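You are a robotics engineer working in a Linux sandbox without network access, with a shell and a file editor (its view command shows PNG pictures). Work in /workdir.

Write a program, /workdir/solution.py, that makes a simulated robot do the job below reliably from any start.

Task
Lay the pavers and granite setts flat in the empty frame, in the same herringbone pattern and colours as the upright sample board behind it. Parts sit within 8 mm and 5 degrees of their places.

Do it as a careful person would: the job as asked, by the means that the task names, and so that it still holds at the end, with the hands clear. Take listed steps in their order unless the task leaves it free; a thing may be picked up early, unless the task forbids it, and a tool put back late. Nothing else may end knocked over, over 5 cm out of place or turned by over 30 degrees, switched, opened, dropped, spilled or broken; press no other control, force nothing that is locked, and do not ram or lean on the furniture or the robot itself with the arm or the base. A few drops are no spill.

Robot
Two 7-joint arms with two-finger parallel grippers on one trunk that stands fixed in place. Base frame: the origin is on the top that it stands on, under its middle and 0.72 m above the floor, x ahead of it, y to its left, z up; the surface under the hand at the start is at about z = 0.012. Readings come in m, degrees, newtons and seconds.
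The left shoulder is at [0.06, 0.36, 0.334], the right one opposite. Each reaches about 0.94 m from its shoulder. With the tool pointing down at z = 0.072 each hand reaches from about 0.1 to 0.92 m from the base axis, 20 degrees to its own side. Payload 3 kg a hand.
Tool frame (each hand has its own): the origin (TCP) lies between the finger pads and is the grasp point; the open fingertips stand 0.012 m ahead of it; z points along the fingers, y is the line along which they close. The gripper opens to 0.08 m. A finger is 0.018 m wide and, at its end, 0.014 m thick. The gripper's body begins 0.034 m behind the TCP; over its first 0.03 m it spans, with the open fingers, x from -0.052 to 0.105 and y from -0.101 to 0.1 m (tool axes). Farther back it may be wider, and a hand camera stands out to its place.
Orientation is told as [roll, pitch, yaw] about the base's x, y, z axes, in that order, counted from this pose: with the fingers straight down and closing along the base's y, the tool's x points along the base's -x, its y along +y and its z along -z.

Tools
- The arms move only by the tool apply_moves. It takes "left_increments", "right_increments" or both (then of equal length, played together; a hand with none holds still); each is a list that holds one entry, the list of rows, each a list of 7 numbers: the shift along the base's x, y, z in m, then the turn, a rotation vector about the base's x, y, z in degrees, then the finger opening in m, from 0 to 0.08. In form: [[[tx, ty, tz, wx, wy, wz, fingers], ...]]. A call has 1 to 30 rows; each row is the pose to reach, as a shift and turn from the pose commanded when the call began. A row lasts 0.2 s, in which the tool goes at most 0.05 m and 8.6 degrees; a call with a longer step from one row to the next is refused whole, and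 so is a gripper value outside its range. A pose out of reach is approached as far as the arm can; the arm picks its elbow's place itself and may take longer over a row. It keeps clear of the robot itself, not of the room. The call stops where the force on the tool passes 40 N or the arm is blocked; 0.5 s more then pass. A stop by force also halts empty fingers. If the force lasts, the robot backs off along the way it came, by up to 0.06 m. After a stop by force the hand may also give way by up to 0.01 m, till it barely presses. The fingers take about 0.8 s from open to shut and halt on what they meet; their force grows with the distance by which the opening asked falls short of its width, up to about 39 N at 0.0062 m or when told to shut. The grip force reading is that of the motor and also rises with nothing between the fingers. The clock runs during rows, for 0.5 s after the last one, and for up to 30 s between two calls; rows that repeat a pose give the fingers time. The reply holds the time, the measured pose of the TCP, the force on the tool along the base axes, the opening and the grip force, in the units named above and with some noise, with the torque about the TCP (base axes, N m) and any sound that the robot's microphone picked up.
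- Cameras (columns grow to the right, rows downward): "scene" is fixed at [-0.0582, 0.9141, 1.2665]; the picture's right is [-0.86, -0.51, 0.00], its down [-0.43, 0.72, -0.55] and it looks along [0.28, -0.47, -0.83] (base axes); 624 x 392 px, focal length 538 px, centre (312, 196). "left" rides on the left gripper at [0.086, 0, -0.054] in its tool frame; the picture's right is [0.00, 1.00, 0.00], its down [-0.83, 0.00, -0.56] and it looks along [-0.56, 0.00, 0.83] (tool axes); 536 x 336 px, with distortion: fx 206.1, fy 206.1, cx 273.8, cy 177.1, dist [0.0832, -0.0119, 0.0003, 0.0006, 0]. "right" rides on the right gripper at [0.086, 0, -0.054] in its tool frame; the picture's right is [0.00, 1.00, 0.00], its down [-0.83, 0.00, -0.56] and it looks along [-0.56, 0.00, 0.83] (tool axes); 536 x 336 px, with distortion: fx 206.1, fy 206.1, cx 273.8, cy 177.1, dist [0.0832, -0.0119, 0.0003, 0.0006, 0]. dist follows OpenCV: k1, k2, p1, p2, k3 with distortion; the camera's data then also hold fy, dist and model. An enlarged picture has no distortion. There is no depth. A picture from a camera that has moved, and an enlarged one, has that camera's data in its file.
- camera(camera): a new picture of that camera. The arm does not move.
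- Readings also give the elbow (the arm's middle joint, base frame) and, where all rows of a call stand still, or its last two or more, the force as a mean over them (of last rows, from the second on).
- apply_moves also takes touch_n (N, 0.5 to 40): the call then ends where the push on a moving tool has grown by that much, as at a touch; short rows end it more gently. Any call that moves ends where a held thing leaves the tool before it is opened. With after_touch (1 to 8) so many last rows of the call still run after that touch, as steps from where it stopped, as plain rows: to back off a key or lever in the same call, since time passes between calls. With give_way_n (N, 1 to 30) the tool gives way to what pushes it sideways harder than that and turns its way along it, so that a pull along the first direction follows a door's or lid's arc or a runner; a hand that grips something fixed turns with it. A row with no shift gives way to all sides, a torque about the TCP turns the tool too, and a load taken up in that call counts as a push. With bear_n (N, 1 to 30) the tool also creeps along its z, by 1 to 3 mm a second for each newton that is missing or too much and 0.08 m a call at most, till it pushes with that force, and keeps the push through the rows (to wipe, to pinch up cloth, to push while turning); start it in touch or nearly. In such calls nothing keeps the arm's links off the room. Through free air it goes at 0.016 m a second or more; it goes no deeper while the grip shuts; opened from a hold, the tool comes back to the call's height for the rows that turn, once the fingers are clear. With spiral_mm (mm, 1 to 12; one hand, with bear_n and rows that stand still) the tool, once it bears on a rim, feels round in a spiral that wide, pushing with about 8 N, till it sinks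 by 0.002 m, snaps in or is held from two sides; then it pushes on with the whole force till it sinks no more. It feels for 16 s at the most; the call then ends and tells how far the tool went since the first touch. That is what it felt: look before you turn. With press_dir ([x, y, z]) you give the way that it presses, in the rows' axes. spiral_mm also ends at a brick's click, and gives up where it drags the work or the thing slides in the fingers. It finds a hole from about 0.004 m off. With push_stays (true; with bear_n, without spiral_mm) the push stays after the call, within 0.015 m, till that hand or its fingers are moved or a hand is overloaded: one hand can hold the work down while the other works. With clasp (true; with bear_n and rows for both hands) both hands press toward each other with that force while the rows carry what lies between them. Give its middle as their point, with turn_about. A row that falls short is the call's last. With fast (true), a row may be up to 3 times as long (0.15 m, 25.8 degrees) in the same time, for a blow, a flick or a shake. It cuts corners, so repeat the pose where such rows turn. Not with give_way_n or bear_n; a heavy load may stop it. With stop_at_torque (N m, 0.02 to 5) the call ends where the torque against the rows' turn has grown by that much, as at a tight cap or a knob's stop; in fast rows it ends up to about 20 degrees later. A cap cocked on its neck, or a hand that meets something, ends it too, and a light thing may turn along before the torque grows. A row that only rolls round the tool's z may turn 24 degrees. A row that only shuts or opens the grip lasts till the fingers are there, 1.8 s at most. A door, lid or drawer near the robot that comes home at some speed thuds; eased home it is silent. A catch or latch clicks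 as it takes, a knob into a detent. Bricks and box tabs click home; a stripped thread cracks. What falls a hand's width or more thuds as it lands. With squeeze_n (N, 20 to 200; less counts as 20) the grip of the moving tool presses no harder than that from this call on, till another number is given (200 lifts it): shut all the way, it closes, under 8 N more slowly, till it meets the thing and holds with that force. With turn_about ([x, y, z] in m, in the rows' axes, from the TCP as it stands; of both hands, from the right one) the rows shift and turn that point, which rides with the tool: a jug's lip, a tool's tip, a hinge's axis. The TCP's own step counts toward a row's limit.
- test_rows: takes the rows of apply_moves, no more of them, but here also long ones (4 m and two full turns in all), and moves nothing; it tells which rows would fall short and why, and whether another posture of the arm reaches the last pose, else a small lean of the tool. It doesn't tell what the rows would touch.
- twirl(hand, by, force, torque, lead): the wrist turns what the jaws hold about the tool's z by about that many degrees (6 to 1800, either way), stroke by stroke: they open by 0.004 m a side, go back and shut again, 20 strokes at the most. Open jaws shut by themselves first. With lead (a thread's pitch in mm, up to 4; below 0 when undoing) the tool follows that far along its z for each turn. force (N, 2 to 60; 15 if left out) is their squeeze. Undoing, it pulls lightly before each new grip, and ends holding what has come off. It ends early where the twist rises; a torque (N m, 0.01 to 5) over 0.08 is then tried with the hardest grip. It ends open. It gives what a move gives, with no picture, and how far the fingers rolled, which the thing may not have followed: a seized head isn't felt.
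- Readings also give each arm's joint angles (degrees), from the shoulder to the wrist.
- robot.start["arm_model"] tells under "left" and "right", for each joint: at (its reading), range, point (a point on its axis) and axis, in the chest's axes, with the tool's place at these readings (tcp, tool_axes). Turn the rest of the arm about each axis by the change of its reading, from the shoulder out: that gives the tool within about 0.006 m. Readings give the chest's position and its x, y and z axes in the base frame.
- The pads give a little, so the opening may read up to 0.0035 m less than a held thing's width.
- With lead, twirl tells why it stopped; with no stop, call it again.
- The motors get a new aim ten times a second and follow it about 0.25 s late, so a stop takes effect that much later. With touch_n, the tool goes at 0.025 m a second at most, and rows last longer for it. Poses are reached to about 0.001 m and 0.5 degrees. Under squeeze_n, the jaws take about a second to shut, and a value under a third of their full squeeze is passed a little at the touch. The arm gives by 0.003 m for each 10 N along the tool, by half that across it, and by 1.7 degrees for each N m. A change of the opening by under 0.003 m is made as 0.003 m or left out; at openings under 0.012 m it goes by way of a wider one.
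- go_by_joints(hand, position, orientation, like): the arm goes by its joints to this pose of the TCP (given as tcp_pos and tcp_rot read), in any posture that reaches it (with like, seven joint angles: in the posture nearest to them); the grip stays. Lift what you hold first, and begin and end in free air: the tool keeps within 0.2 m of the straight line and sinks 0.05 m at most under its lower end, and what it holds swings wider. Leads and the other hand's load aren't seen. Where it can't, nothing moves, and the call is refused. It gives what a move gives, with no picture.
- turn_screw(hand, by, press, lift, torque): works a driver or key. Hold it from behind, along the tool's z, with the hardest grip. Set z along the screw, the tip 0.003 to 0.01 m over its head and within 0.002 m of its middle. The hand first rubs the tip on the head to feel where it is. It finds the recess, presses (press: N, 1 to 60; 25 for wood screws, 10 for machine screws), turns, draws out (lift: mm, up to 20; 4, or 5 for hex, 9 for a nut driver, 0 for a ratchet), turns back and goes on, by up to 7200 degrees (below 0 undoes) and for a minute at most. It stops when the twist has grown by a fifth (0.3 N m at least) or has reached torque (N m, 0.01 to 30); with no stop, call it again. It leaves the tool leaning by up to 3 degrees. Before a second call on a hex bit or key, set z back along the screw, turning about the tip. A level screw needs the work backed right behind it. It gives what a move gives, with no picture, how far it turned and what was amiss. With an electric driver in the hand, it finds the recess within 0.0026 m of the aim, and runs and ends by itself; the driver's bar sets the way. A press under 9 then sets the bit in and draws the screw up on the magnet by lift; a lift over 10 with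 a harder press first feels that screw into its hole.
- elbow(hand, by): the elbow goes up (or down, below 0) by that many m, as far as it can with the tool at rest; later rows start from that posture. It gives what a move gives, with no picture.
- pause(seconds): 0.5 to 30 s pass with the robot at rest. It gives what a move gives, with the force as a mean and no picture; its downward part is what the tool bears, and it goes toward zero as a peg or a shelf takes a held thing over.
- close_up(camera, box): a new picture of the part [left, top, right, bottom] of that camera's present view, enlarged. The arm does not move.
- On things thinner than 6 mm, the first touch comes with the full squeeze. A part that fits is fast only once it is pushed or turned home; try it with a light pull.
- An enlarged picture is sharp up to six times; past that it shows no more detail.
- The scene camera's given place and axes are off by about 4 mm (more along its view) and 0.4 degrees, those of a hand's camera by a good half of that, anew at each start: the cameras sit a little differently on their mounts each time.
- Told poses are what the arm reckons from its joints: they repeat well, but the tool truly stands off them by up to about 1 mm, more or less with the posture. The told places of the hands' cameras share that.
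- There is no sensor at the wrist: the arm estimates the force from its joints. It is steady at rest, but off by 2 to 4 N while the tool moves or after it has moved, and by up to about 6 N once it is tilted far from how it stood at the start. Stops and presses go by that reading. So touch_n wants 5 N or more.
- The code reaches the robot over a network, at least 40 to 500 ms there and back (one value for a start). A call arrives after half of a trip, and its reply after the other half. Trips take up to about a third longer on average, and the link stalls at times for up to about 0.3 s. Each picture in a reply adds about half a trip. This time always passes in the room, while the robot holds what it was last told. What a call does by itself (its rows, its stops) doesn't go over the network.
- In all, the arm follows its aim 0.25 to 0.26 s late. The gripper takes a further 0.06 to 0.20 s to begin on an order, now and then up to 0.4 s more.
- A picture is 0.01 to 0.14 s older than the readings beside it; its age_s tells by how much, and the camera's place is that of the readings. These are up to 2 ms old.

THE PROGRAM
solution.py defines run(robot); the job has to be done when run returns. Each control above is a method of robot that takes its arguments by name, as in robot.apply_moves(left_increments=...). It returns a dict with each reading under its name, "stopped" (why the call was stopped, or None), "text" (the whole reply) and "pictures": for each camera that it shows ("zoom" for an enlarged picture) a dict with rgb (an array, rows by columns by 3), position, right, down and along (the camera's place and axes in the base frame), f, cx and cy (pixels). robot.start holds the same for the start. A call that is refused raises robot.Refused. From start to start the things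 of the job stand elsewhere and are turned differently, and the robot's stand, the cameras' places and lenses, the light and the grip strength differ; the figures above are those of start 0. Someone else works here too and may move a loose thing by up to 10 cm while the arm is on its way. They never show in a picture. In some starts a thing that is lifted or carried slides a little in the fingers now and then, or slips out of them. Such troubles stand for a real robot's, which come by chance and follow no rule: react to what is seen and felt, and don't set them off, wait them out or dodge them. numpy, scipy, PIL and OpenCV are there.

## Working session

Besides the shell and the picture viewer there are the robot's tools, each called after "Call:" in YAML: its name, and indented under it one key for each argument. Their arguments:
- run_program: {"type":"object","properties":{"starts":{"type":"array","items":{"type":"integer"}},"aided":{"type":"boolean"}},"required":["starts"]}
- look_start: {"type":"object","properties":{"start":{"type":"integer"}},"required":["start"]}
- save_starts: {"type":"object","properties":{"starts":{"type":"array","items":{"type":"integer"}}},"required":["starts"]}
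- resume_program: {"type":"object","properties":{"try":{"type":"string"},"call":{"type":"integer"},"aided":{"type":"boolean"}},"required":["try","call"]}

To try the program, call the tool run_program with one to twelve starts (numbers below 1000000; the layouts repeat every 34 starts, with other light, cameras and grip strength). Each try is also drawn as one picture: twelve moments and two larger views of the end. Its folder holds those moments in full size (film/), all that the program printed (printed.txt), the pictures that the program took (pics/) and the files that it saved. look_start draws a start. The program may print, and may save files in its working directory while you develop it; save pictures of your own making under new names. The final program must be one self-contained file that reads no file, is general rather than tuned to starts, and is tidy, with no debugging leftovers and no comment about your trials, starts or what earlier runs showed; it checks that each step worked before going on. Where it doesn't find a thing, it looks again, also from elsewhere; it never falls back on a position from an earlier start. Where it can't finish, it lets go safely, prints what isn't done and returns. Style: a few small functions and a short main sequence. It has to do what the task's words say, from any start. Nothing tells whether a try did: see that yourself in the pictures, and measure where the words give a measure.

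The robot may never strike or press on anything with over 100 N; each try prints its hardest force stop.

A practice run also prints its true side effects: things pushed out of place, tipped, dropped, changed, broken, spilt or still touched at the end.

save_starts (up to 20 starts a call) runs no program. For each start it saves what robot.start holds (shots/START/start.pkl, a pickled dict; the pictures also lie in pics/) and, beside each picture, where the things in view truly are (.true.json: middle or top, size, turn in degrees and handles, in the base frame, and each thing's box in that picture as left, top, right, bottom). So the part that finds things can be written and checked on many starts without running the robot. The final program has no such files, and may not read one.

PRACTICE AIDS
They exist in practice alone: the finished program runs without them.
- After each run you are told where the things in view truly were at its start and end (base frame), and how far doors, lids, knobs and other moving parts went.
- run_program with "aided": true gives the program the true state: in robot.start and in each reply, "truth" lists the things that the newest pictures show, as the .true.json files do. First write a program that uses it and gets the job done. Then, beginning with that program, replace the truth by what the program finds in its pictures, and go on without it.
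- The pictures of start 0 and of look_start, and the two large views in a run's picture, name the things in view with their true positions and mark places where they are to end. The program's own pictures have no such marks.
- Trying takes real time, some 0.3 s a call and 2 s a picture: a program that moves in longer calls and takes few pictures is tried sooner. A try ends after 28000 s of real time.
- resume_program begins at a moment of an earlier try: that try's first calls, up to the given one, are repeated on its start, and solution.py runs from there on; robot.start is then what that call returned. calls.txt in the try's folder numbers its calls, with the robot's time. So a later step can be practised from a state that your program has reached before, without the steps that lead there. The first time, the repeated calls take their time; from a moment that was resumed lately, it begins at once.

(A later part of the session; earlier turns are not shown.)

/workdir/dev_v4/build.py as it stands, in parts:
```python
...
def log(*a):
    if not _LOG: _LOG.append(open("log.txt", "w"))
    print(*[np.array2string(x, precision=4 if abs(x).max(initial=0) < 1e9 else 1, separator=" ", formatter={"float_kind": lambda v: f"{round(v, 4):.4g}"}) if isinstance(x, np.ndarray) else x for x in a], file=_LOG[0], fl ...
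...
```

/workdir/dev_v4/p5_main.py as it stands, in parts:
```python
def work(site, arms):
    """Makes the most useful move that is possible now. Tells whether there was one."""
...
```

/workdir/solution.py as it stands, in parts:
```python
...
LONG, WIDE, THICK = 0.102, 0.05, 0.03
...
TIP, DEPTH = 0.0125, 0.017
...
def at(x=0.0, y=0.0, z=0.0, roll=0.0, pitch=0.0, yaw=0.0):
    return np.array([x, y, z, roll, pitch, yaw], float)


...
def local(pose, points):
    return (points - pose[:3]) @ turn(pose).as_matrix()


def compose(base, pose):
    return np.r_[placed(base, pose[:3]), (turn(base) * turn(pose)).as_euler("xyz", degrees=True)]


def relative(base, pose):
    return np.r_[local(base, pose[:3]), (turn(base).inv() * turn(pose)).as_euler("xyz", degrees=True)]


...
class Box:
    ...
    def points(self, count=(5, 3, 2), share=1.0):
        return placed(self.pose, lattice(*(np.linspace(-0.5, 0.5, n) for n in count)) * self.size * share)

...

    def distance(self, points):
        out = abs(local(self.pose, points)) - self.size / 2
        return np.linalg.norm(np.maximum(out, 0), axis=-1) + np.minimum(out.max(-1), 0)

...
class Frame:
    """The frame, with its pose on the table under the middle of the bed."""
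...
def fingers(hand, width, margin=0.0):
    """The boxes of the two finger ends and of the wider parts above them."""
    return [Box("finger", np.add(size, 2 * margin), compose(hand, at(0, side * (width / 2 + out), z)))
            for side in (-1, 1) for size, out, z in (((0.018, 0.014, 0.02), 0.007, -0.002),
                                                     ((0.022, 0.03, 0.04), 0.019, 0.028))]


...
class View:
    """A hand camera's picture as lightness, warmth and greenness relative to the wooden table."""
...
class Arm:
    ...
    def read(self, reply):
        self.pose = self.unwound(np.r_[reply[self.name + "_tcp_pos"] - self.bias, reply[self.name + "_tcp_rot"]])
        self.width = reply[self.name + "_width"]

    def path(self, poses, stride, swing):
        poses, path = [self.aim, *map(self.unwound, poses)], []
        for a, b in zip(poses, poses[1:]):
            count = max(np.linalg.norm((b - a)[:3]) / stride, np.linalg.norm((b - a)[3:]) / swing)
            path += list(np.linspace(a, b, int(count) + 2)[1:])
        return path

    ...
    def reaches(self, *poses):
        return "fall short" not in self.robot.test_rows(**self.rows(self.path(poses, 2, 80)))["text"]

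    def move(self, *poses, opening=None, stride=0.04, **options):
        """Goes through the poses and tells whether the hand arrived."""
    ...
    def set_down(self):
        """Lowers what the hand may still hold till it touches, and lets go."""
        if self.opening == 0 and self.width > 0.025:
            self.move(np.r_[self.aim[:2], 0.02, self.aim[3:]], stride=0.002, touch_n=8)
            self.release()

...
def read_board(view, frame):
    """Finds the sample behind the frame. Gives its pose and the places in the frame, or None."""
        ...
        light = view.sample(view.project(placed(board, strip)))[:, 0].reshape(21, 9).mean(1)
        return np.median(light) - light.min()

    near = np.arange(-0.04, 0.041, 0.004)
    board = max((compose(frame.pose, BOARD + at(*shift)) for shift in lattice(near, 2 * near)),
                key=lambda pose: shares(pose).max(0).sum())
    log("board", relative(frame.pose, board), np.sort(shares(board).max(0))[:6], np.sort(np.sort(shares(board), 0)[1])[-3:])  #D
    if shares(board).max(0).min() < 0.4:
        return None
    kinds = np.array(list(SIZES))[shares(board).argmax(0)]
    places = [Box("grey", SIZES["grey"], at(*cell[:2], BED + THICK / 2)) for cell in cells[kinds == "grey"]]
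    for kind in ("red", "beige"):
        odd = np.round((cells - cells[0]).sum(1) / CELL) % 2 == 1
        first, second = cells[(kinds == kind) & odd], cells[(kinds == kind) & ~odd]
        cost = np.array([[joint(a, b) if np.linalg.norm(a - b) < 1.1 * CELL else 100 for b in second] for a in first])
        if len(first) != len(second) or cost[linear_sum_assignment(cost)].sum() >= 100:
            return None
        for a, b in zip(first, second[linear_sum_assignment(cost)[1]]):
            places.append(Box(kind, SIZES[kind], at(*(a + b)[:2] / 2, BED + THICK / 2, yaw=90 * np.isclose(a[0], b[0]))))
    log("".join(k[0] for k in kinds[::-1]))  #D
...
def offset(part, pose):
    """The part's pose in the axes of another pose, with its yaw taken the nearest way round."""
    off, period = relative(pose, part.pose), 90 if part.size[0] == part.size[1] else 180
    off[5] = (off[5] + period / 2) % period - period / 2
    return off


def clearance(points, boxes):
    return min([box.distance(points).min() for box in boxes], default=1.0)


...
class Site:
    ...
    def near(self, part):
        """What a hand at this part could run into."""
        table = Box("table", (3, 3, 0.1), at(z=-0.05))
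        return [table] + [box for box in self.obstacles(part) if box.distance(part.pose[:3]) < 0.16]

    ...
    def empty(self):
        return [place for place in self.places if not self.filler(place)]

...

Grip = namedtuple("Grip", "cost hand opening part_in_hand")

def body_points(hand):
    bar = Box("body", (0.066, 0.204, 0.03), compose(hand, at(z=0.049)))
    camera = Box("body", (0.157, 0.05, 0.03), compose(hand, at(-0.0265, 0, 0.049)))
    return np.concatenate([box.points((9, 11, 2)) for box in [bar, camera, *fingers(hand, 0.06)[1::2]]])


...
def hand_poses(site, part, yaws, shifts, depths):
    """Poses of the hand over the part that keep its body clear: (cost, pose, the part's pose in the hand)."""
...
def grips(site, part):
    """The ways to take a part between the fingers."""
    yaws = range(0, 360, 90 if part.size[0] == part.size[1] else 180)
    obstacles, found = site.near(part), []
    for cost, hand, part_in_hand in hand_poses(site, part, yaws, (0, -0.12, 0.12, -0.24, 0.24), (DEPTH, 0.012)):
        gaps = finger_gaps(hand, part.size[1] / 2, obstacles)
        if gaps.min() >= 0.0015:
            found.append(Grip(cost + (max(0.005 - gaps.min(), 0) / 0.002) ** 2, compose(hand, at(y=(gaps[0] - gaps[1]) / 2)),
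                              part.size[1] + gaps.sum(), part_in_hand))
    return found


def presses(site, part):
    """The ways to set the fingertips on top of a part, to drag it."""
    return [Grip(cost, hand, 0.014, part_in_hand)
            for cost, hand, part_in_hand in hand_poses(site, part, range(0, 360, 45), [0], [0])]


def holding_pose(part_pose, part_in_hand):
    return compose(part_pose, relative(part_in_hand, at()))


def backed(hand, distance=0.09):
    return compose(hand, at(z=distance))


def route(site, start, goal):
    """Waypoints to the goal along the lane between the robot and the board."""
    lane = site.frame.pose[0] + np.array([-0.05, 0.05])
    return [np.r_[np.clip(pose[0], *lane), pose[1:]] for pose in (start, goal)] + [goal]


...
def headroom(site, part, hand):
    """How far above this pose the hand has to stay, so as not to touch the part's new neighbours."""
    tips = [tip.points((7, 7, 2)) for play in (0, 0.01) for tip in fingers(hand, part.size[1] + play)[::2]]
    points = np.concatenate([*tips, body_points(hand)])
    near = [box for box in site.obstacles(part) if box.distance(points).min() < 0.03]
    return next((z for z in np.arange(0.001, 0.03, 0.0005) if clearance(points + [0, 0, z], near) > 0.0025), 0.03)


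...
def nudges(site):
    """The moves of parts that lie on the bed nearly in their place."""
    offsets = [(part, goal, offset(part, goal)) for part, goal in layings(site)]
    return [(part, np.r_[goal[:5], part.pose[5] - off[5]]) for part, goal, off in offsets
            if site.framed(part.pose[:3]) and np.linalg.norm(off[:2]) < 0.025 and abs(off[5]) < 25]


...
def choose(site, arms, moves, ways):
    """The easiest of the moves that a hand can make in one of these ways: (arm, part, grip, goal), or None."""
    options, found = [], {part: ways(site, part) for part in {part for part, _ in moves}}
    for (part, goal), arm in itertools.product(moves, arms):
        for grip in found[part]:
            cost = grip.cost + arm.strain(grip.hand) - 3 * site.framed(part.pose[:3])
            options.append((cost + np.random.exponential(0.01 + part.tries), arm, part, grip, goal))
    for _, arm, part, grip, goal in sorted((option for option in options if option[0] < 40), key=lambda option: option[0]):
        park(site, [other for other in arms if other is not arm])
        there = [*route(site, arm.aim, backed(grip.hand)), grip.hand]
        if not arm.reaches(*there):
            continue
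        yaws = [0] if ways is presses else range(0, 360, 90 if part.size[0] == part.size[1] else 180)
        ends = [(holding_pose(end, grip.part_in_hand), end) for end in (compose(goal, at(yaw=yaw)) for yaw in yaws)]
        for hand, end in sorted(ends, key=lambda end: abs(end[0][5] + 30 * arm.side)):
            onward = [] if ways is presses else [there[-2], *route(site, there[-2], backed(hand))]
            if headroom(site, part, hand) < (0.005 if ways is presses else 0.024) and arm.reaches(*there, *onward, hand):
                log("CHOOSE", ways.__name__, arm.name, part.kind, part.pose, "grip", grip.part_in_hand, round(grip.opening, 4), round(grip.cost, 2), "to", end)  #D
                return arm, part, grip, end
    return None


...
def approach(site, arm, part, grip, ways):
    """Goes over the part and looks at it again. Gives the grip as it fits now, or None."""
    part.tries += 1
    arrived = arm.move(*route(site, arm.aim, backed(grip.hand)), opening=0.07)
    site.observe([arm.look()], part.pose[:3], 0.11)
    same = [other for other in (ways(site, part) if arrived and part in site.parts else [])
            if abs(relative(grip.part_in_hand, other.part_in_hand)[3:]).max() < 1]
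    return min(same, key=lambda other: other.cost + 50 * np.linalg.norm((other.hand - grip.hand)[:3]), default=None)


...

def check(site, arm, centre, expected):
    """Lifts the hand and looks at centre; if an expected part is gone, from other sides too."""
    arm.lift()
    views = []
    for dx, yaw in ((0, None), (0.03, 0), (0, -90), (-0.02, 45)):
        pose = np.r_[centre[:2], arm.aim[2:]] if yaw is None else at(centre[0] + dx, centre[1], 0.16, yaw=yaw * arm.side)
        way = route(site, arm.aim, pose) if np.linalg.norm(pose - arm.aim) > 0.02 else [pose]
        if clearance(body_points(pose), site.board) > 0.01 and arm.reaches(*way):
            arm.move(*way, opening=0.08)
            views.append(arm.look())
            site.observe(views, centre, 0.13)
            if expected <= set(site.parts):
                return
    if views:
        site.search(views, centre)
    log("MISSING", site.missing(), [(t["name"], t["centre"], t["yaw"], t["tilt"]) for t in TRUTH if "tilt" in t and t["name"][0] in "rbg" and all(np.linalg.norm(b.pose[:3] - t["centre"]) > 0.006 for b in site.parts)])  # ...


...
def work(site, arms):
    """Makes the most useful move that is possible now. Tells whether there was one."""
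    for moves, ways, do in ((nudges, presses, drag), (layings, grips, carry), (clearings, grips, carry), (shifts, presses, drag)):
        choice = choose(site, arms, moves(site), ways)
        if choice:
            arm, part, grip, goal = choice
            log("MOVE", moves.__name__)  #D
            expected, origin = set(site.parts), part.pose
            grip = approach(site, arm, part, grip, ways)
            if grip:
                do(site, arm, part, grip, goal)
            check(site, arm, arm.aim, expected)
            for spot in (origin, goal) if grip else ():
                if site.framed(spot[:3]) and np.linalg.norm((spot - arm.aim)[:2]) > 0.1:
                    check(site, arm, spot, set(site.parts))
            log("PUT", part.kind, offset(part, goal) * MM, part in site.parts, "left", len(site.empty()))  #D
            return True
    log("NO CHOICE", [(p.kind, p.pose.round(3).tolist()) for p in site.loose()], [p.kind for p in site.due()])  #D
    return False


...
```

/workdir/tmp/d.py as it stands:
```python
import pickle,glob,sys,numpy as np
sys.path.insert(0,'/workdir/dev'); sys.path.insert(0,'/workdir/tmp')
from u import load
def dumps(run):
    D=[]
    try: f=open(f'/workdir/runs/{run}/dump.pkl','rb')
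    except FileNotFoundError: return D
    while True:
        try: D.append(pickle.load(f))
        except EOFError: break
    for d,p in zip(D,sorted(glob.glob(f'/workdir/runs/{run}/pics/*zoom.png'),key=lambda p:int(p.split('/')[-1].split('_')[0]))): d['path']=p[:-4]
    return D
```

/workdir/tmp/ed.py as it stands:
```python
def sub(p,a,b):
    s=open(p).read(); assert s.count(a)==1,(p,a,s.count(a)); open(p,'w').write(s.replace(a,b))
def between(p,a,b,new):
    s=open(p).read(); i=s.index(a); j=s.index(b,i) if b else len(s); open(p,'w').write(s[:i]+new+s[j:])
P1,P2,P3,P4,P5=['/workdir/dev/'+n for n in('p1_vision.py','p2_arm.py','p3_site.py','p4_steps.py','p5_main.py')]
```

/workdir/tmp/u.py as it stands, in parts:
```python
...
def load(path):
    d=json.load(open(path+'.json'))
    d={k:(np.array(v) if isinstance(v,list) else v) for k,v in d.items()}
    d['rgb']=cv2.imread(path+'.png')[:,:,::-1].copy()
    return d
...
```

```bash
cd /workdir && sed -n '176,232p' runs/021_start42/log.txt | cut -c1-190; sed -n '336,356p' runs/021_start34/log.txt | cut -c1-190
```

```text
PUT beige [-189.7 318.6 -11.6 -0.2 0.1 -49.59] False left 15
CHOOSE grips left beige [0.2331 0.6283 0.015 0 0 -42.79] grip [0 0 -0.0105 0 0 0] 0.064 0.0 to [0.4753 0.2539 0.027 0 0 -0.0545]
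MOVE layings
  left to [0.2331 0.6283 0.1155 0 0 -42.79] 0.07 err [-0.4468 0.0132 0.2 0.1 0 0.0932] w 0.07 [2.2, 1.1, -1.9]  207.0
  picture 35
  kept beige [0.232 0.6293 0.015 0 0 -43.03] 0.81 TRUE [-0.   0.3  0.  -0. ] t0
  left to [0.232 0.6293 0.0515 0 0 -43.03] 0.064 err [0.1551 -0.3047 -0.2 -0.1 0 -0.1672] w 0.064 [0.1, -0.9, -1.8]  209.4
  left to [0.232 0.6293 0.0255 0 0 -43.03] 0.064 err [-0.0449 -0.0047 0.6 -0.1 0.1 -0.1672] w 0.064 [1.4, -0.5, -1.3]  212.0
  left to [0.232 0.6293 0.0255 0 0 -43.03] 0 err [-0.2449 -0.0047 0.7 0.3 0 -0.1672] w 0.0499 [-0.1, -0.6, 4.4]  213.8
  picture 36
  gripped TRUE [-0.2  0.3  0.7 -0.2] t0
  left to [0.232 0.6293 0.0915 0 0 -43.03] 0 err [0.0551 -0.2047 0 0.1 -0.3 -0.0672] w 0.0499 [1.4, -1.1, -6.4]  215.7
  left to [0.4753 0.2539 0.0915 0 0 -0.0545] 0 err [0.1905 -0.6988 -0.1 0.2 0.1 -0.0455] w 0.0498 [1.3, 1.3, -4.6]  219.7
  picture 37
  held 0.68 [-0.4556 -0 -4.982 0 -0.3006 0] TRUE [ 0.   1.2  0.9 -0.1] t0
  lower [0 -6] 0.014499999999999999
  left to [0.4759 0.2479 0.0805 0 0.3006 -0.0545] 0 err [-0.0463 0.7017 -0.2795 0.2 -0.2006 -0.0455] w 0.0498 [0.3, -0.3, -4.1]  222.4
  left to [0.4759 0.2549 0.0595 0 0.3006 -0.0545] 0 err [-0.1463 0.0017 -0.0795 0.2 -0.2006 -0.0455] w 0.0498 [1.5, -1.6, -3.2]  225.0
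  left to [0.4759 0.2539 0.057 0 0.3006 -0.0545] 0 err [0.0537 0.2017 0.2205 0.2 -0.2006 -0.0455] w 0.0498 [0.5, -0.8, -4.2]  226.1
  left to [0.4759 0.2539 0.057 0.04 0.2605 -0.0636] 0.0578 err [0.1429 0.0613 -0.2236 -0.24 0.1395 -0.0364] w 0.0578 [1.0, -0.6, -1.6]  227.3
  left to [0.4759 0.2539 0.13 -0.008 0.2884 -0.0709] 0.0578 err [-0.1857 0.1491 0.2 -0.192 0.1116 -0.0291] w 0.0578 [0.1, -0.3, -0.9]  228.4
  left to [0.4759 0.2539 0.13 -0.0464 0.3107 -0.0767] 0.08 err [-0.1857 0.1491 0.16 -0.1536 0.0893 -0.1233] w 0.0798 [0.2, 0.0, -0.4]  229.9
  picture 38
  kept beige [0.4231 0.3049 0.027 0 0 -0.2403] 0.93 TRUE [-1.9 -0.1  0.  -0.2] t0
  kept beige [0.4741 0.2492 0.027 0 0 5.362] 0.93 TRUE [-1.9  0.2  0.  -0.6] t0
  kept grey [0.5015 0.3048 0.027 0 0 -90.2] 0.91 TRUE [-1.5 -0.2  0.  -0.2] t0
PUT beige [-1.235 -4.727 0 0 0 5.417] True left 15
CHOOSE presses left beige [0.4741 0.2492 0.027 0 0 5.362] grip [0 0 -0.0275 0 0 45] 0.014 0.0 to [0.4753 0.2539 0.027 0 0 -0.0545]
MOVE nudges
  left to [0.4741 0.2492 0.1445 0 0 -39.64] 0.07 err [-0.1699 0.4269 0.1 0 0.1 0.0376] w 0.0698 [1.7, 0.5, -2.7]  233.2
  picture 39
  kept beige [0.4233 0.3052 0.027 0 0 -0.2657] 0.98 TRUE [-1.7  0.2  0.  -0.3] t0
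  kept grey [0.5018 0.3049 0.027 0 0 -90.5] 0.94 TRUE [-1.2 -0.1  0.  -0.5] t0
  kept beige [0.4742 0.2492 0.027 0 0 5.574] 0.9 TRUE [-1.8  0.2  0.  -0.4] t0
  left to [0.4742 0.2492 0.0625 0 0 -39.43] 0.014 err [0.3942 -0.3191 -0.7 -0.1 0.2 0.3262] w 0.0144 [0.4, -1.1, -0.6]  235.3
  left to [0.4742 0.2492 0.0485 0 0 -39.43] 0.014 err [0.0942 -0.1191 6 -0.1 0.2 0.3262] w 0.0144 [0.4, -0.5, 0.6] STOP 11 (left hand): the force on the tool changed by as much as was asked;
  left to [0.4754 0.2538 0.0545 -0.1 0.2 -44.73] 0.014 err [0.1963 0.3202 0.1 0.1 -0.4 -0.1717] w 0.0144 [0.9, -0.6, -0.8]  241.1
  left to [0.4755 0.2538 0.13 -0.08 0.12 -44.76] 0.014 err [-0.5429 -0.1438 0.1 -0.02 -0.42 -0.1374] w 0.0144 [1.0, -1.5, -3.3]  242.2
  left to [0.4755 0.2538 0.13 -0.084 0.036 -44.79] 0.08 err [-0.2429 -0.4438 -0.12 0.284 0.064 -0.1099] w 0.08 [1.0, -0.5, -3.4]  244.2
  picture 40
  kept beige [0.4232 0.3057 0.027 0 0 -0.2056] 0.99 TRUE [-1.8  0.7  0.  -0.2] t0
  kept grey [0.5018 0.3051 0.027 0 0 -90.16] 0.94 TRUE [-1.2  0.1  0.  -0.2] t0
  kept beige [0.474 0.2509 0.027 0 0 4.953] 0.91 TRUE [-2.   0.9  0.  -0. ] t0
PUT beige [-1.351 -2.967 0 0 0 5.007] True left 15
CHOOSE presses left beige [0.474 0.2509 0.027 0 0 4.953] grip [0 0 -0.0275 0 0 45] 0.014 0.0 to [0.4753 0.2539 0.027 0 0 -0.0545]
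MOVE nudges
  left to [0.474 0.2509 0.1445 0 0 -40.05] 0.07 err [0.5447 0.2674 0.1 0.2 0.1 -0.4527] w 0.07 [0.7, -0.2, -2.4]  246.8
  picture 41
  kept beige [0.4235 0.3055 0.027 0 0 -0.1694] 0.99 TRUE [-1.5  0.5  0.  -0.2] t0
  kept grey [0.502 0.305 0.027 0 0 -90.08] 0.93 TRUE [-1.   0.   0.  -0.1] t0
  kept beige [0.4741 0.2505 0.027 0 0 4.695] 0.91 TRUE [-1.9  0.5  0.  -0.3] t0
  left to [0.4741 0.2505 0.0625 0 0 -40.3] 0.014 err [-0.0577 0.1383 -0.2 -0.2 -0.2 0.0048] w 0.0142 [0.6, 0.7, -0.1]  248.9
  left to [0.4741 0.2505 0.0485 0 0 -40.3] 0.014 err [-0.0577 -0.1617 6.3 -0.1 -0.1 0.0048] w 0.0142 [-1.1, 0.3, 0.0] STOP 10 (left hand): the force on the tool changed by as much as was ask
  left to [0.4753 0.2537 0.0548 -0.1 -0.1 -45.05] 0.014 err [0.5482 0.9628 -0.3 0.2 -0.1 0.0497] w 0.0142 [0.6, -1.6, -0.7]  254.2
  left to [0.4754 0.2539 0.13 -0.06 -0.12 -45.04] 0.014 err [0.1386 0.2703 -0.2 0.06 -0.08 0.1398] w 0.0142 [1.4, -0.9, -2.7]  255.4
  left to [0.4754 0.2539 0.13 -0.048 -0.136 -45.01] 0.08 err [0.1386 0.2703 -0.16 0.048 -0.064 0.0118] w 0.08 [1.4, -1.0, -2.8]  257.0
  picture 42
  right to [0.3497 0.2017 0.1301 -0.0464 -0.0495 -0.1161] 0.08 err [0.1288 0.5539 0.02 -0.1536 0.0495 -0.0839] w 0.0797 [-0.3, 1.8, -0.9]  422.8
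  picture 55
  kept red [0.4006 0.2263 0.027 0 0 -89.3] 0.9 TRUE [-0.4 -0.7 -0.  -0.3] t0
  kept red [0.3477 0.2782 0.027 0 0 89.46] 0.87 TRUE [-0.3  0.2 -0.  -0.5] t0
  kept grey [0.3477 0.1987 0.027 0 0 5.421] 0.87 TRUE [-0.3 -0.3 -0.  -0.6] t0
  kept beige [0.4775 0.254 0.027 0 0 0.3122] 0.87 TRUE [-0.5 -0.  -0.   0.3] t0
  kept red [0.4521 0.179 0.027 0 0 -91.32] 0.81 TRUE [-1.9  2.  -0.  -1.3] t0
PUT grey [-0.9672 -3.047 0 0 0 5.457] True left 9
  right to [0.3747 -0.6 0.35 0 0 0] 0.08 err [-0.5782 -0.2 0.4 -0.2 0 -0.2] w 0.0797 [1.0, 1.6, 0.4]  429.5
  right to [0.36 -0.6 0.35 0 0 0] 0.08 err [-0.3 -0.7 -0.1 -0.2 0 -0.3] w 0.0797 [0.6, 0.8, 0.4]  430.7
CHOOSE presses left grey [0.3477 0.1987 0.027 0 0 5.421] grip [0 0 -0.0275 0 0 45] 0.014 0.0 to [0.3487 0.2017 0.027 0 0 -0.0361]
MOVE nudges
  left to [0.3477 0.1987 0.1445 0 0 -39.58] 0.07 err [-0.5296 -0.045 -0.4 -0.4 0 -0.1206] w 0.0699 [0.1, -1.1, -0.3]  436.1
  picture 56
  kept beige [0.4255 0.3046 0.027 0 0 0.3939] 0.98 TRUE [-0.5 -0.4 -0.   0.4] t0
  kept red [0.4007 0.2266 0.027 0 0 -88.44] 0.97 TRUE [-0.3 -0.4 -0.   0.6] t0
  kept red [0.4529 0.1773 0.027 0 0 -90.17] 0.97 TRUE [-1.1  0.3 -0.  -0.2] t0
  kept red [0.3482 0.2784 0.027 0 0 89.32] 0.95 TRUE [ 0.2  0.4 -0.  -0.7] t0
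  kept grey [0.3482 0.1991 0.027 0 0 5.691] 0.91 TRUE [ 0.2  0.1 -0.  -0.3] t0
  left to [0.3482 0.1991 0.0625 0 0 -39.31] 0.014 err [-0.7502 -0.3442 -0.4 -0.5 0.1 -0.4912] w 0.0138 [-0.2, -0.7, 2.6]  439.1
  left to [0.3482 0.1991 0.0485 0 0 -39.31] 0.014 err [0.0498 -0.0442 5.5 -0.1 -0.1 0.0088] w 0.0138 [-0.3, -1.5, 0.2] STOP 12 (left hand): the force on the tool changed by as much as was as
```

```bash
cd /workdir/tmp && python3 - <<'E'
from ed import *
sub(P4,'''Grip = namedtuple("Grip", "cost hand opening part_in_hand")''','''Grip = namedtuple("Grip", "action cost hand opening part_in_hand")''')
sub(P4,'''            found.append(Grip(cost + (max(0.005 - gaps.min(), 0) / 0.002) ** 2, compose(hand, at(y=(gaps[0] - gaps[1]) / 2)),
                              part.size[1] + gaps.sum(), part_in_hand))
''','''            cost += (max(0.005 - gaps.min(), 0) / 0.002) ** 2
            centred = compose(hand, at(y=(gaps[0] - gaps[1]) / 2))
            found.append(Grip(carry, cost, centred, part.size[1] + gaps.sum(), part_in_hand))
''')
sub(P4,'''    return [Grip(cost, hand, 0.014, part_in_hand)
            for cost, hand, part_in_hand in hand_poses(site, part, range(0, 360, 45), [0], [0])]
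''','''    return [Grip(drag, cost, hand, 0.014, part_in_hand)
            for cost, hand, part_in_hand in hand_poses(site, part, range(0, 360, 45), [0], [0])]


def pushes(site, part):
    """The ways to ease a part home: from a free side where it sticks out of its place, or else from on top."""
    goals, found = [goal for other, goal in nudges(site) if other is part], presses(site, part)
    for goal, yaw, side in itertools.product(goals, range(0, 360, 90), (-1, 1)):
        across, along = np.roll(part.size[:2], yaw // 90)
        beside = compose(at(yaw=yaw), at(side * (across / 2 + 0.009), 0, THICK / 2 + TIP - 0.01))
        hand, opening = compose(compose(part.pose, beside), at(side * 0.004)), along - 0.036
        tips = np.concatenate([tip.points((5, 5, 2)) for tip in fingers(hand, opening)[::2]])
        sticks_out = (side * local(compose(goal, beside), tips)[:, 0]).max() - 0.013
        if sticks_out > 0.002 and clearance(np.r_[tips, body_points(hand)], site.near(part)) > 0.0015:
            found.append(Grip(shove, -4 - 500 * sticks_out, hand, opening, relative(beside, at())))
    return found
''')
between(P4,'''        yaws = [0] if ways is presses''','''    return None


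# ---------------------------------------------------------------- steps''','''        carried = grip.action is carry
        ends = [compose(goal, at(yaw=yaw)) for yaw in (part.twins() if carried else [0])]
        for end in sorted(ends, key=lambda end: abs(holding_pose(end, grip.part_in_hand)[5] + 30 * arm.side)):
            hand = holding_pose(end, grip.part_in_hand)
            onward = [there[-2], *route(site, there[-2], backed(hand))] if carried else []
            clear = headroom(site, part, hand) < 0.024 if carried else clearance(body_points(hand), site.board) > 0.003
            if clear and arm.reaches(*there, *onward, hand):
                log("CHOOSE", grip.action.__name__, arm.name, part.kind, part.pose, "grip", grip.part_in_hand, round(grip.opening, 4), round(grip.cost, 2), "to", end)  #D
                return arm, part, grip, end
''')
sub(P4,'''    yaws = range(0, 360, 90 if part.size[0] == part.size[1] else 180)
    obstacles, found = site.near(part), []
    for cost, hand, part_in_hand in hand_poses(site, part, yaws, (0''','''    obstacles, found = site.near(part), []
    for cost, hand, part_in_hand in hand_poses(site, part, part.twins(), (0''')
sub(P1,'''    def distance(self, points):
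''','''    def twins(self):
        """The yaws by which the box can be turned without looking different."""
        return range(0, 360, 90 if self.size[0] == self.size[1] else 180)

    def distance(self, points):
''')
sub(P3,'''relative(pose, part.pose), 90 if part.size[0] == part.size[1] else 180''','''relative(pose, part.pose), part.twins()[1]''')
sub(P4,'''            if abs(relative(grip.part_in_hand, other.part_in_hand)[3:]).max() < 1]''','''            if other.action is grip.action and abs(relative(grip.part_in_hand, other.part_in_hand)[3:]).max() < 1]''')
sub(P4,'''def check(site, arm, centre, expected):''','''def shove(site, arm, part, grip, goal):
    """Comes down beside the part and pushes it square to the goal with both fingertips."""
    if arm.move(backed(grip.hand, 0.016), opening=grip.opening) and arm.move(grip.hand, stride=0.002, touch_n=8):
        if arm.move(holding_pose(goal, grip.part_in_hand), stride=0.001, touch_n=12):
            part.pose = goal
        arm.move(grip.hand)


def check(site, arm, centre, expected):''')
sub(P4,'''    for moves, ways, do in ((nudges, presses, drag), (layings, grips, carry), (clearings, grips, carry), (shifts, presses, drag)):''','''    for moves, ways in ((nudges, pushes), (layings, grips), (clearings, grips), (shifts, presses)):''') if 'for moves, ways, do' in open(P4).read() else sub(P5,'''    for moves, ways, do in ((nudges, presses, drag), (layings, grips, carry), (clearings, grips, carry), (shifts, presses, drag)):''','''    for moves, ways in ((nudges, pushes), (layings, grips), (clearings, grips), (shifts, presses)):''')
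for P in (P4,P5):
    if '                do(site, arm' in open(P).read(): sub(P,'                do(site, arm','                grip.action(site, arm')
sub(P2,'''        if self.opening == 0 and self.width > 0.025:
''','''        self.move(self.aim, self.aim, self.aim)
        if self.opening == 0 and self.width > 0.025:
''')
E
python3 ../dev/build.py; grep -n "def work" -A22 ../solution.py | head -40; grep -E " (229|230|422|423)\.[0-9] s" ../runs/021_start42/calls.txt ../runs/021_start34/calls.txt
```

```text
965 lines
909:def work(site, arms):
910-    """Makes the most useful move that is possible now. Tells whether there was one."""
911-    for moves, ways in ((nudges, pushes), (layings, grips), (clearings, grips), (shifts, presses)):
912-        choice = choose(site, arms, moves(site), ways)
913-        if choice:
914-            arm, part, grip, goal = choice
915-            log("MOVE", moves.__name__)  #D
916-            expected, origin = set(site.parts), part.pose
917-            grip = approach(site, arm, part, grip, ways)
918-            if grip:
919-                grip.action(site, arm, part, grip, goal)
920-            check(site, arm, arm.aim, expected)
921-            for spot in (origin, goal) if grip else ():
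922-                if site.framed(spot[:3]) and np.linalg.norm((spot - arm.aim)[:2]) > 0.1:
923-                    check(site, arm, spot, set(site.parts))
924-            log("PUT", part.kind, offset(part, goal) * MM, part in site.parts, "left", len(site.empty()))  #D
925-            return True
926-    log("NO CHOICE", [(p.kind, p.pose.round(3).tolist()) for p in site.loose()], [p.kind for p in site.due()])  #D
927-    return False
928-
929-
930-def pave(site, arms):
931-    """Works and inspects in turn till every place is filled, or nothing helps any more."""
../runs/021_start42/calls.txt:140 229.9 s apply_moves
../runs/021_start42/calls.txt:141 229.9 s close_up
../runs/021_start42/calls.txt:142 230.7 s test_rows
../runs/021_start42/calls.txt:143 230.8 s test_rows
../runs/021_start34/calls.txt:122 230.4 s apply_moves
../runs/021_start34/calls.txt:235 422.8 s apply_moves
../runs/021_start34/calls.txt:236 423.0 s close_up
```

```bash
cd /workdir/tmp && python3 - <<'E'
from ed import *
sub(P2,'''        self.move(self.aim, self.aim, self.aim)
''','''        self.read(self.robot.pause(seconds=1))
''')
E
cat > mkres.py <<'E'
# usage: mkres.py RUN PIC NMOVES -> builds a solution that goes on from the state after picture PIC (parts as at PIC+1)
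import sys,os,pickle,base64
sys.path.insert(0,'/workdir')
os.system('python3 /workdir/dev/build.py')
from d import *
import solution as S
from solution import *
S.log=lambda *a:None
run,i,n=sys.argv[1],int(sys.argv[2]),int(sys.argv[3])
D=dumps(run)
def view(d): return View(load(d['path']),d['mount'],d['bias'],fingers(d['pose'],d['width'],0.004))
fr=Frame(D[-1]['frame'])
board,places=read_board(view(next(d for d in D if d['by']=='set_up')),fr)
last={d['hand']:(d['mount'],d['bias']) for d in D}
st=dict(frame=fr.pose.tolist(),board=board.tolist(),places=[(str(p.kind),p.size.tolist(),p.pose.tolist()) for p in places],parts=[(str(k),s.tolist(),p.tolist()) for k,s,p in D[i+1]['parts']],arms={k:(m.tolist(),b.tolist()) for k,(m,b) in last.items()})
src=open('/workdir/dev/p5_main.py').read()
open('/workdir/dev/t_res.py','w').write(src+f'''

def run(robot):
    st = {st!r}
    arms = [Arm(robot, "right"), Arm(robot, "left")]
    for arm in arms:
        arm.mount[:], arm.bias = st["arms"][arm.name][0], np.array(st["arms"][arm.name][1]); arm.read(robot.start); arm.aim = arm.pose
    site = Site(Frame(np.array(st["frame"])), np.array(st["board"]), [Box(*p) for p in st["places"]])
    site.parts = [Box(*p) for p in st["parts"]]
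    for _ in range({n}):
        if not site.empty() or not work(site, arms): break
''')
os.system('python3 /workdir/dev/build.py /workdir/dev/t_res.py')
E
python3 mkres.py 021_start42 38 1
```

```text
965 lines
976 lines
```

Call:
resume_program:
  try: "021_start42"
  call: 141
  aided: true

```text
start 42: the program ran to its end; ended at 245 s after 12 calls; force stops 0; side effects: none; picture: runs/022_start42/film.png
truly, at the start (base frame, m): granite sett middle [0.256, 0.182, 0.015], turned -75.0 degrees; beige paver middle [0.557, -0.279, 0.015], turned 1.0 degrees; beige paver middle [0.59, -0.089, 0.015], turned 11.0 degrees; granite sett middle [0.208, 0.097, 0.015], turned -89.0 degrees; red paver middle [0.425, 0.506, 0.015], turned 10.0 degrees; red paver middle [0.567, 0.624, 0.015], turned -68.0 degrees; red paver middle [0.393, 0.419, 0.015], turned -3.0 degrees; red paver middle [0.379, -0.123, 0.015], turned -12.0 degrees; granite sett middle [0.218, 0.258, 0.015], turned -77.0 degrees; beige paver middle [0.288, 0.565, 0.015], turned -43.0 degrees; beige paver middle [0.644, 0.411, 0.015], turned 157.0 degrees; beige paver middle [0.535, -0.205, 0.015], turned 3.0 degrees; granite sett middle [0.247, 0.007, 0.015], turned -96.0 degrees; granite sett middle [0.277, 0.397, 0.015], turned -93.0 degrees; red paver middle [0.421, -0.333, 0.015], turned 29.0 degrees; red paver middle [0.325, -0.229, 0.015], turned -1.0 degrees
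truly, at the end (base frame, m): granite sett middle [0.256, 0.182, 0.015], turned -75.0 degrees; beige paver middle [0.557, -0.279, 0.015], turned 1.0 degrees; beige paver middle [0.425, 0.305, 0.027], turned 0.0 degrees; granite sett middle [0.503, 0.305, 0.027], turned 180.0 degrees; red paver middle [0.425, 0.506, 0.015], turned 10.0 degrees; red paver middle [0.567, 0.624, 0.015], turned -68.0 degrees; red paver middle [0.393, 0.419, 0.015], turned -3.0 degrees; red paver middle [0.379, -0.123, 0.015], turned -12.0 degrees; granite sett middle [0.218, 0.258, 0.015], turned -77.0 degrees; beige paver middle [0.475, 0.253, 0.027], turned 1.0 degrees; beige paver middle [0.644, 0.411, 0.015], turned 157.0 degrees; beige paver middle [0.535, -0.205, 0.015], turned 3.0 degrees; granite sett middle [0.247, 0.007, 0.015], turned -96.0 degrees; granite sett middle [0.277, 0.397, 0.015], turned -93.0 degrees; red paver middle [0.421, -0.333, 0.015], turned 29.0 degrees; red paver middle [0.325, -0.229, 0.015], turned -1.0 degrees
```

```bash
cd /workdir && cat runs/022_start42/log.txt | cut -c1-200; cd tmp; python3 mkres.py 021_start34 55 1
```

```text
CHOOSE shove left beige [0.4741 0.2492 0.027 0 0 5.362] grip [-0.034 0 -0.0175 0 0 90] 0.066 -8.48 to [0.4753 0.2539 0.027 0 0 -0.0545]
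MOVE nudges
  left to [0.4776 0.2113 0.1345 0 0 -84.64] 0.07 err [0.5788 -0.3394 -0.4 0.2 0.1 0.2376] w 0.0698 [0.4, -0.7, -1.9]  233.8
  picture 0
  kept beige [0.4749 0.2496 0.027 0 0 5.628] 0.9 TRUE [-1.1  0.6  0.  -0.4] t0
  left to [0.4787 0.2118 0.0605 0 0 -84.37] 0.066 err [-0.4274 -0.3377 -0 0 -0.2 0.0722] w 0.0658 [0.7, -0.2, -1.4]  236.0
  left to [0.4787 0.2118 0.0445 0 0 -84.37] 0.066 err [0.1726 0.0623 -0.6 0.1 -0.1 0.0722] w 0.0658 [1.1, -1.1, -0.9]  238.5
  left to [0.4753 0.2199 0.0445 0 0 -90.05] 0.066 err [-0.5771 -0.1989 -0.1 0 -0.2 0.1545] w 0.0659 [1.1, -0.2, -1.7]  241.1
  left to [0.4787 0.2118 0.0445 0 0 -84.37] 0.066 err [-0.4274 -0.1377 -0.2 0 -0.2 0.1722] w 0.0658 [1.3, 1.1, -1.9]  242.0
  left to [0.4786 0.2118 0.13 0 -0.04 -84.34] 0.066 err [0.458 0.2898 -0.4 0 0.14 0.1377] w 0.0658 [2.2, -0.6, -1.3]  243.4
  left to [0.4786 0.2118 0.1299 0 -0.012 -84.31] 0.08 err [0.458 0.1898 -0.32 0 0.112 0.1102] w 0.0798 [2.2, -0.5, -1.3]  244.6
  picture 1
  kept beige [0.4746 0.2538 0.027 0 0 1.373] 0.92 TRUE [-0.4  0.8  0.   0.4] t0
PUT beige [-0.749 -0.0562 0 0 0 1.427] True left 14
965 lines
976 lines
```

Call:
resume_program:
  try: "021_start34"
  call: 236
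  aided: true

```text
start 34: the program ran to its end; ended at 441 s after 12 calls; force stops 0; side effects: none; picture: runs/023_start34/film.png
truly, at the start (base frame, m): granite sett middle [0.221, 0.184, 0.015], turned 72.0 degrees; beige paver middle [0.586, -0.324, 0.015], turned -10.0 degrees; beige paver middle [0.595, -0.106, 0.015], turned 25.0 degrees; granite sett middle [0.254, 0.102, 0.015], turned -92.0 degrees; red paver middle [0.415, 0.505, 0.015], turned 1.0 degrees; red paver middle [0.639, 0.537, 0.015], turned -15.0 degrees; red paver middle [0.347, 0.405, 0.015], turned 30.0 degrees; red paver middle [0.451, -0.104, 0.015], turned -2.0 degrees; granite sett middle [0.199, 0.262, 0.015], turned -104.0 degrees; beige paver middle [0.375, 0.606, 0.015], turned -37.0 degrees; beige paver middle [0.557, 0.41, 0.015], turned 47.0 degrees; beige paver middle [0.586, -0.219, 0.015], turned -18.0 degrees; granite sett middle [0.226, 0.022, 0.015], turned -109.0 degrees; granite sett middle [0.235, 0.401, 0.015], turned -74.0 degrees; red paver middle [0.422, -0.29, 0.015], turned -7.0 degrees; red paver middle [0.299, -0.137, 0.015], turned -26.0 degrees
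truly, at the end (base frame, m): granite sett middle [0.503, 0.305, 0.027], turned 0.0 degrees; beige paver middle [0.586, -0.324, 0.015], turned -10.0 degrees; beige paver middle [0.478, 0.254, 0.027], turned 0.0 degrees; granite sett middle [0.349, 0.202, 0.027], turned -88.0 degrees; red paver middle [0.401, 0.227, 0.027], turned -89.0 degrees; red paver middle [0.454, 0.177, 0.027], turned -90.0 degrees; red paver middle [0.347, 0.405, 0.015], turned 30.0 degrees; red paver middle [0.451, -0.104, 0.015], turned -2.0 degrees; granite sett middle [0.199, 0.262, 0.015], turned -104.0 degrees; beige paver middle [0.426, 0.305, 0.027], turned 0.0 degrees; beige paver middle [0.557, 0.41, 0.015], turned 47.0 degrees; beige paver middle [0.586, -0.219, 0.015], turned -18.0 degrees; granite sett middle [0.504, 0.201, 0.027], turned 179.0 degrees; granite sett middle [0.235, 0.401, 0.015], turned -74.0 degrees; red paver middle [0.349, 0.278, 0.027], turned 90.0 degrees; red paver middle [0.503, 0.123, 0.027], turned -90.0 degrees
```

```bash
cd /workdir && cat runs/023_start34/log.txt | cut -c1-200
```

```text
CHOOSE shove right grey [0.3477 0.1987 0.027 0 0 5.421] grip [0.034 0 -0.0175 0 0 -90] 0.014 -6.42 to [0.3487 0.2017 0.027 0 0 -0.0361]
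MOVE nudges
  right to [0.3513 0.1609 0.1345 0 0 95.42] 0.07 err [-0.3328 -0.5644 -0.2 -0.1 0.1 -0.0206] w 0.0697 [1.6, 0.5, 0.1]  427.7
  picture 0
  kept red [0.3482 0.2784 0.027 0 0 89.98] 0.83 TRUE [ 0.2  0.4 -0.  -0. ] t0
  kept red [0.4529 0.1764 0.027 0 0 -90.83] 0.82 TRUE [-1.1 -0.6 -0.  -0.8] t0
  kept grey [0.3482 0.1982 0.027 0 0 5.435] 0.77 TRUE [ 0.2 -0.8 -0.  -0.6] t0
  kept red [0.401 0.2255 0.027 0 0 -88.8] 0.73 TRUE [-0.  -1.5 -0.   0.2] t0
  right to [0.3518 0.1603 0.0605 0 0 95.43] 0.014 err [-0.343 -0.4244 0.1 0.1 -0.2 0.3651] w 0.0135 [0.2, -0.7, -1.8]  430.8
  right to [0.3518 0.1603 0.0445 0 0 95.43] 0.014 err [-0.543 -0.7244 0.4 0.1 -0.2 0.3651] w 0.0135 [0.6, 1.2, 1.3]  433.5
  right to [0.3487 0.1677 0.0445 0 0 89.96] 0.014 err [0.1093 -0.0412 0.3 0.2 -0.1 0.1361] w 0.0135 [0.4, -0.6, 0.9]  436.3
  right to [0.3518 0.1603 0.0445 0 0 95.43] 0.014 err [-0.443 -0.5244 -0.4 0.2 -0.1 -0.0349] w 0.0135 [0.0, 0.5, -0.2]  437.4
  right to [0.3518 0.1602 0.13 0.04 -0.02 95.43] 0.014 err [0.2456 -0.6195 -0.2 0.06 -0.08 -0.0279] w 0.0135 [0.1, 0.2, -1.7]  439.1
  right to [0.3518 0.1602 0.13 0.052 -0.036 95.42] 0.08 err [-0.1544 0.5805 -0.46 0.148 0.036 -0.0223] w 0.0799 [0.2, 1.4, -0.6]  441.1
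  picture 1
  kept red [0.4527 0.1772 0.027 0 0 -90.38] 0.83 TRUE [-1.3  0.2 -0.  -0.4] t0
  kept red [0.3483 0.2787 0.027 0 0 89.61] 0.82 TRUE [-0.7  0.7 -0.  -0.4] t0
  kept grey [0.3486 0.2015 0.027 0 0 1.24] 0.78 TRUE [-0.4 -0.5 -0.  -0.8] t0
  kept red [0.4009 0.2262 0.027 0 0 -88.72] 0.76 TRUE [-0.1 -0.8 -0.   0.3] t0
PUT grey [-0.1057 -0.234 0 0 0 1.276] True left 8
```

```bash
cd /workdir && cp -r dev dev_v5 && python3 dev/build.py final && python3 -m py_compile solution.py && awk 'length>120{print FILENAME": "FNR": "length}' solution.py; python3 - <<'E'
import ast
src=open('/workdir/solution.py').read(); t=ast.parse(src)
loads={n.id for n in ast.walk(t) if isinstance(n,ast.Name) and isinstance(n.ctx,ast.Load)}|{n.attr for n in ast.walk(t) if isinstance(n,ast.Attribute)}
for n in ast.walk(t):
    if isinstance(n,(ast.FunctionDef,ast.ClassDef)) and n.name not in loads: print('unused def',n.name)
    if isinstance(n,(ast.Import,ast.ImportFrom)):
        for a in n.names:
            if (a.asname or a.name) not in loads: print('unused import',a.name)
    if isinstance(n,ast.FunctionDef):
        L={m.id for m in ast.walk(n) if isinstance(m,ast.Name) and isinstance(m.ctx,ast.Load)}
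        St={m.id for m in ast.walk(n) if isinstance(m,ast.Name) and isinstance(m.ctx,ast.Store)}|{a.arg for a in n.args.args}
        if St-L-{'_','self'}: print(n.name,'unused',St-L-{'_','self'})
for n in t.body:
    if isinstance(n,ast.Assign):
        for m in ast.walk(n.targets[0]):
            if isinstance(m,ast.Name) and m.id not in loads: print('unused const',m.id)
E
wc solution.py
```

```text
918 lines
solution.py: 107: 128
solution.py: 128: 121
solution.py: 180: 125
solution.py: 185: 123
solution.py: 249: 122
solution.py: 403: 128
solution.py: 421: 121
solution.py: 482: 122
solution.py: 517: 121
solution.py: 540: 123
solution.py: 677: 123
solution.py: 714: 121
solution.py: 758: 128
solution.py: 781: 127
solution.py: 798: 121
solution.py: 839: 138
put unused {'match'}
drag unused {'site'}
shove unused {'site'}
unused def run
unused def __init__
unused def __init__
unused def __init__
unused def __init__
unused def __init__
  918  5725 45964 solution.py
```

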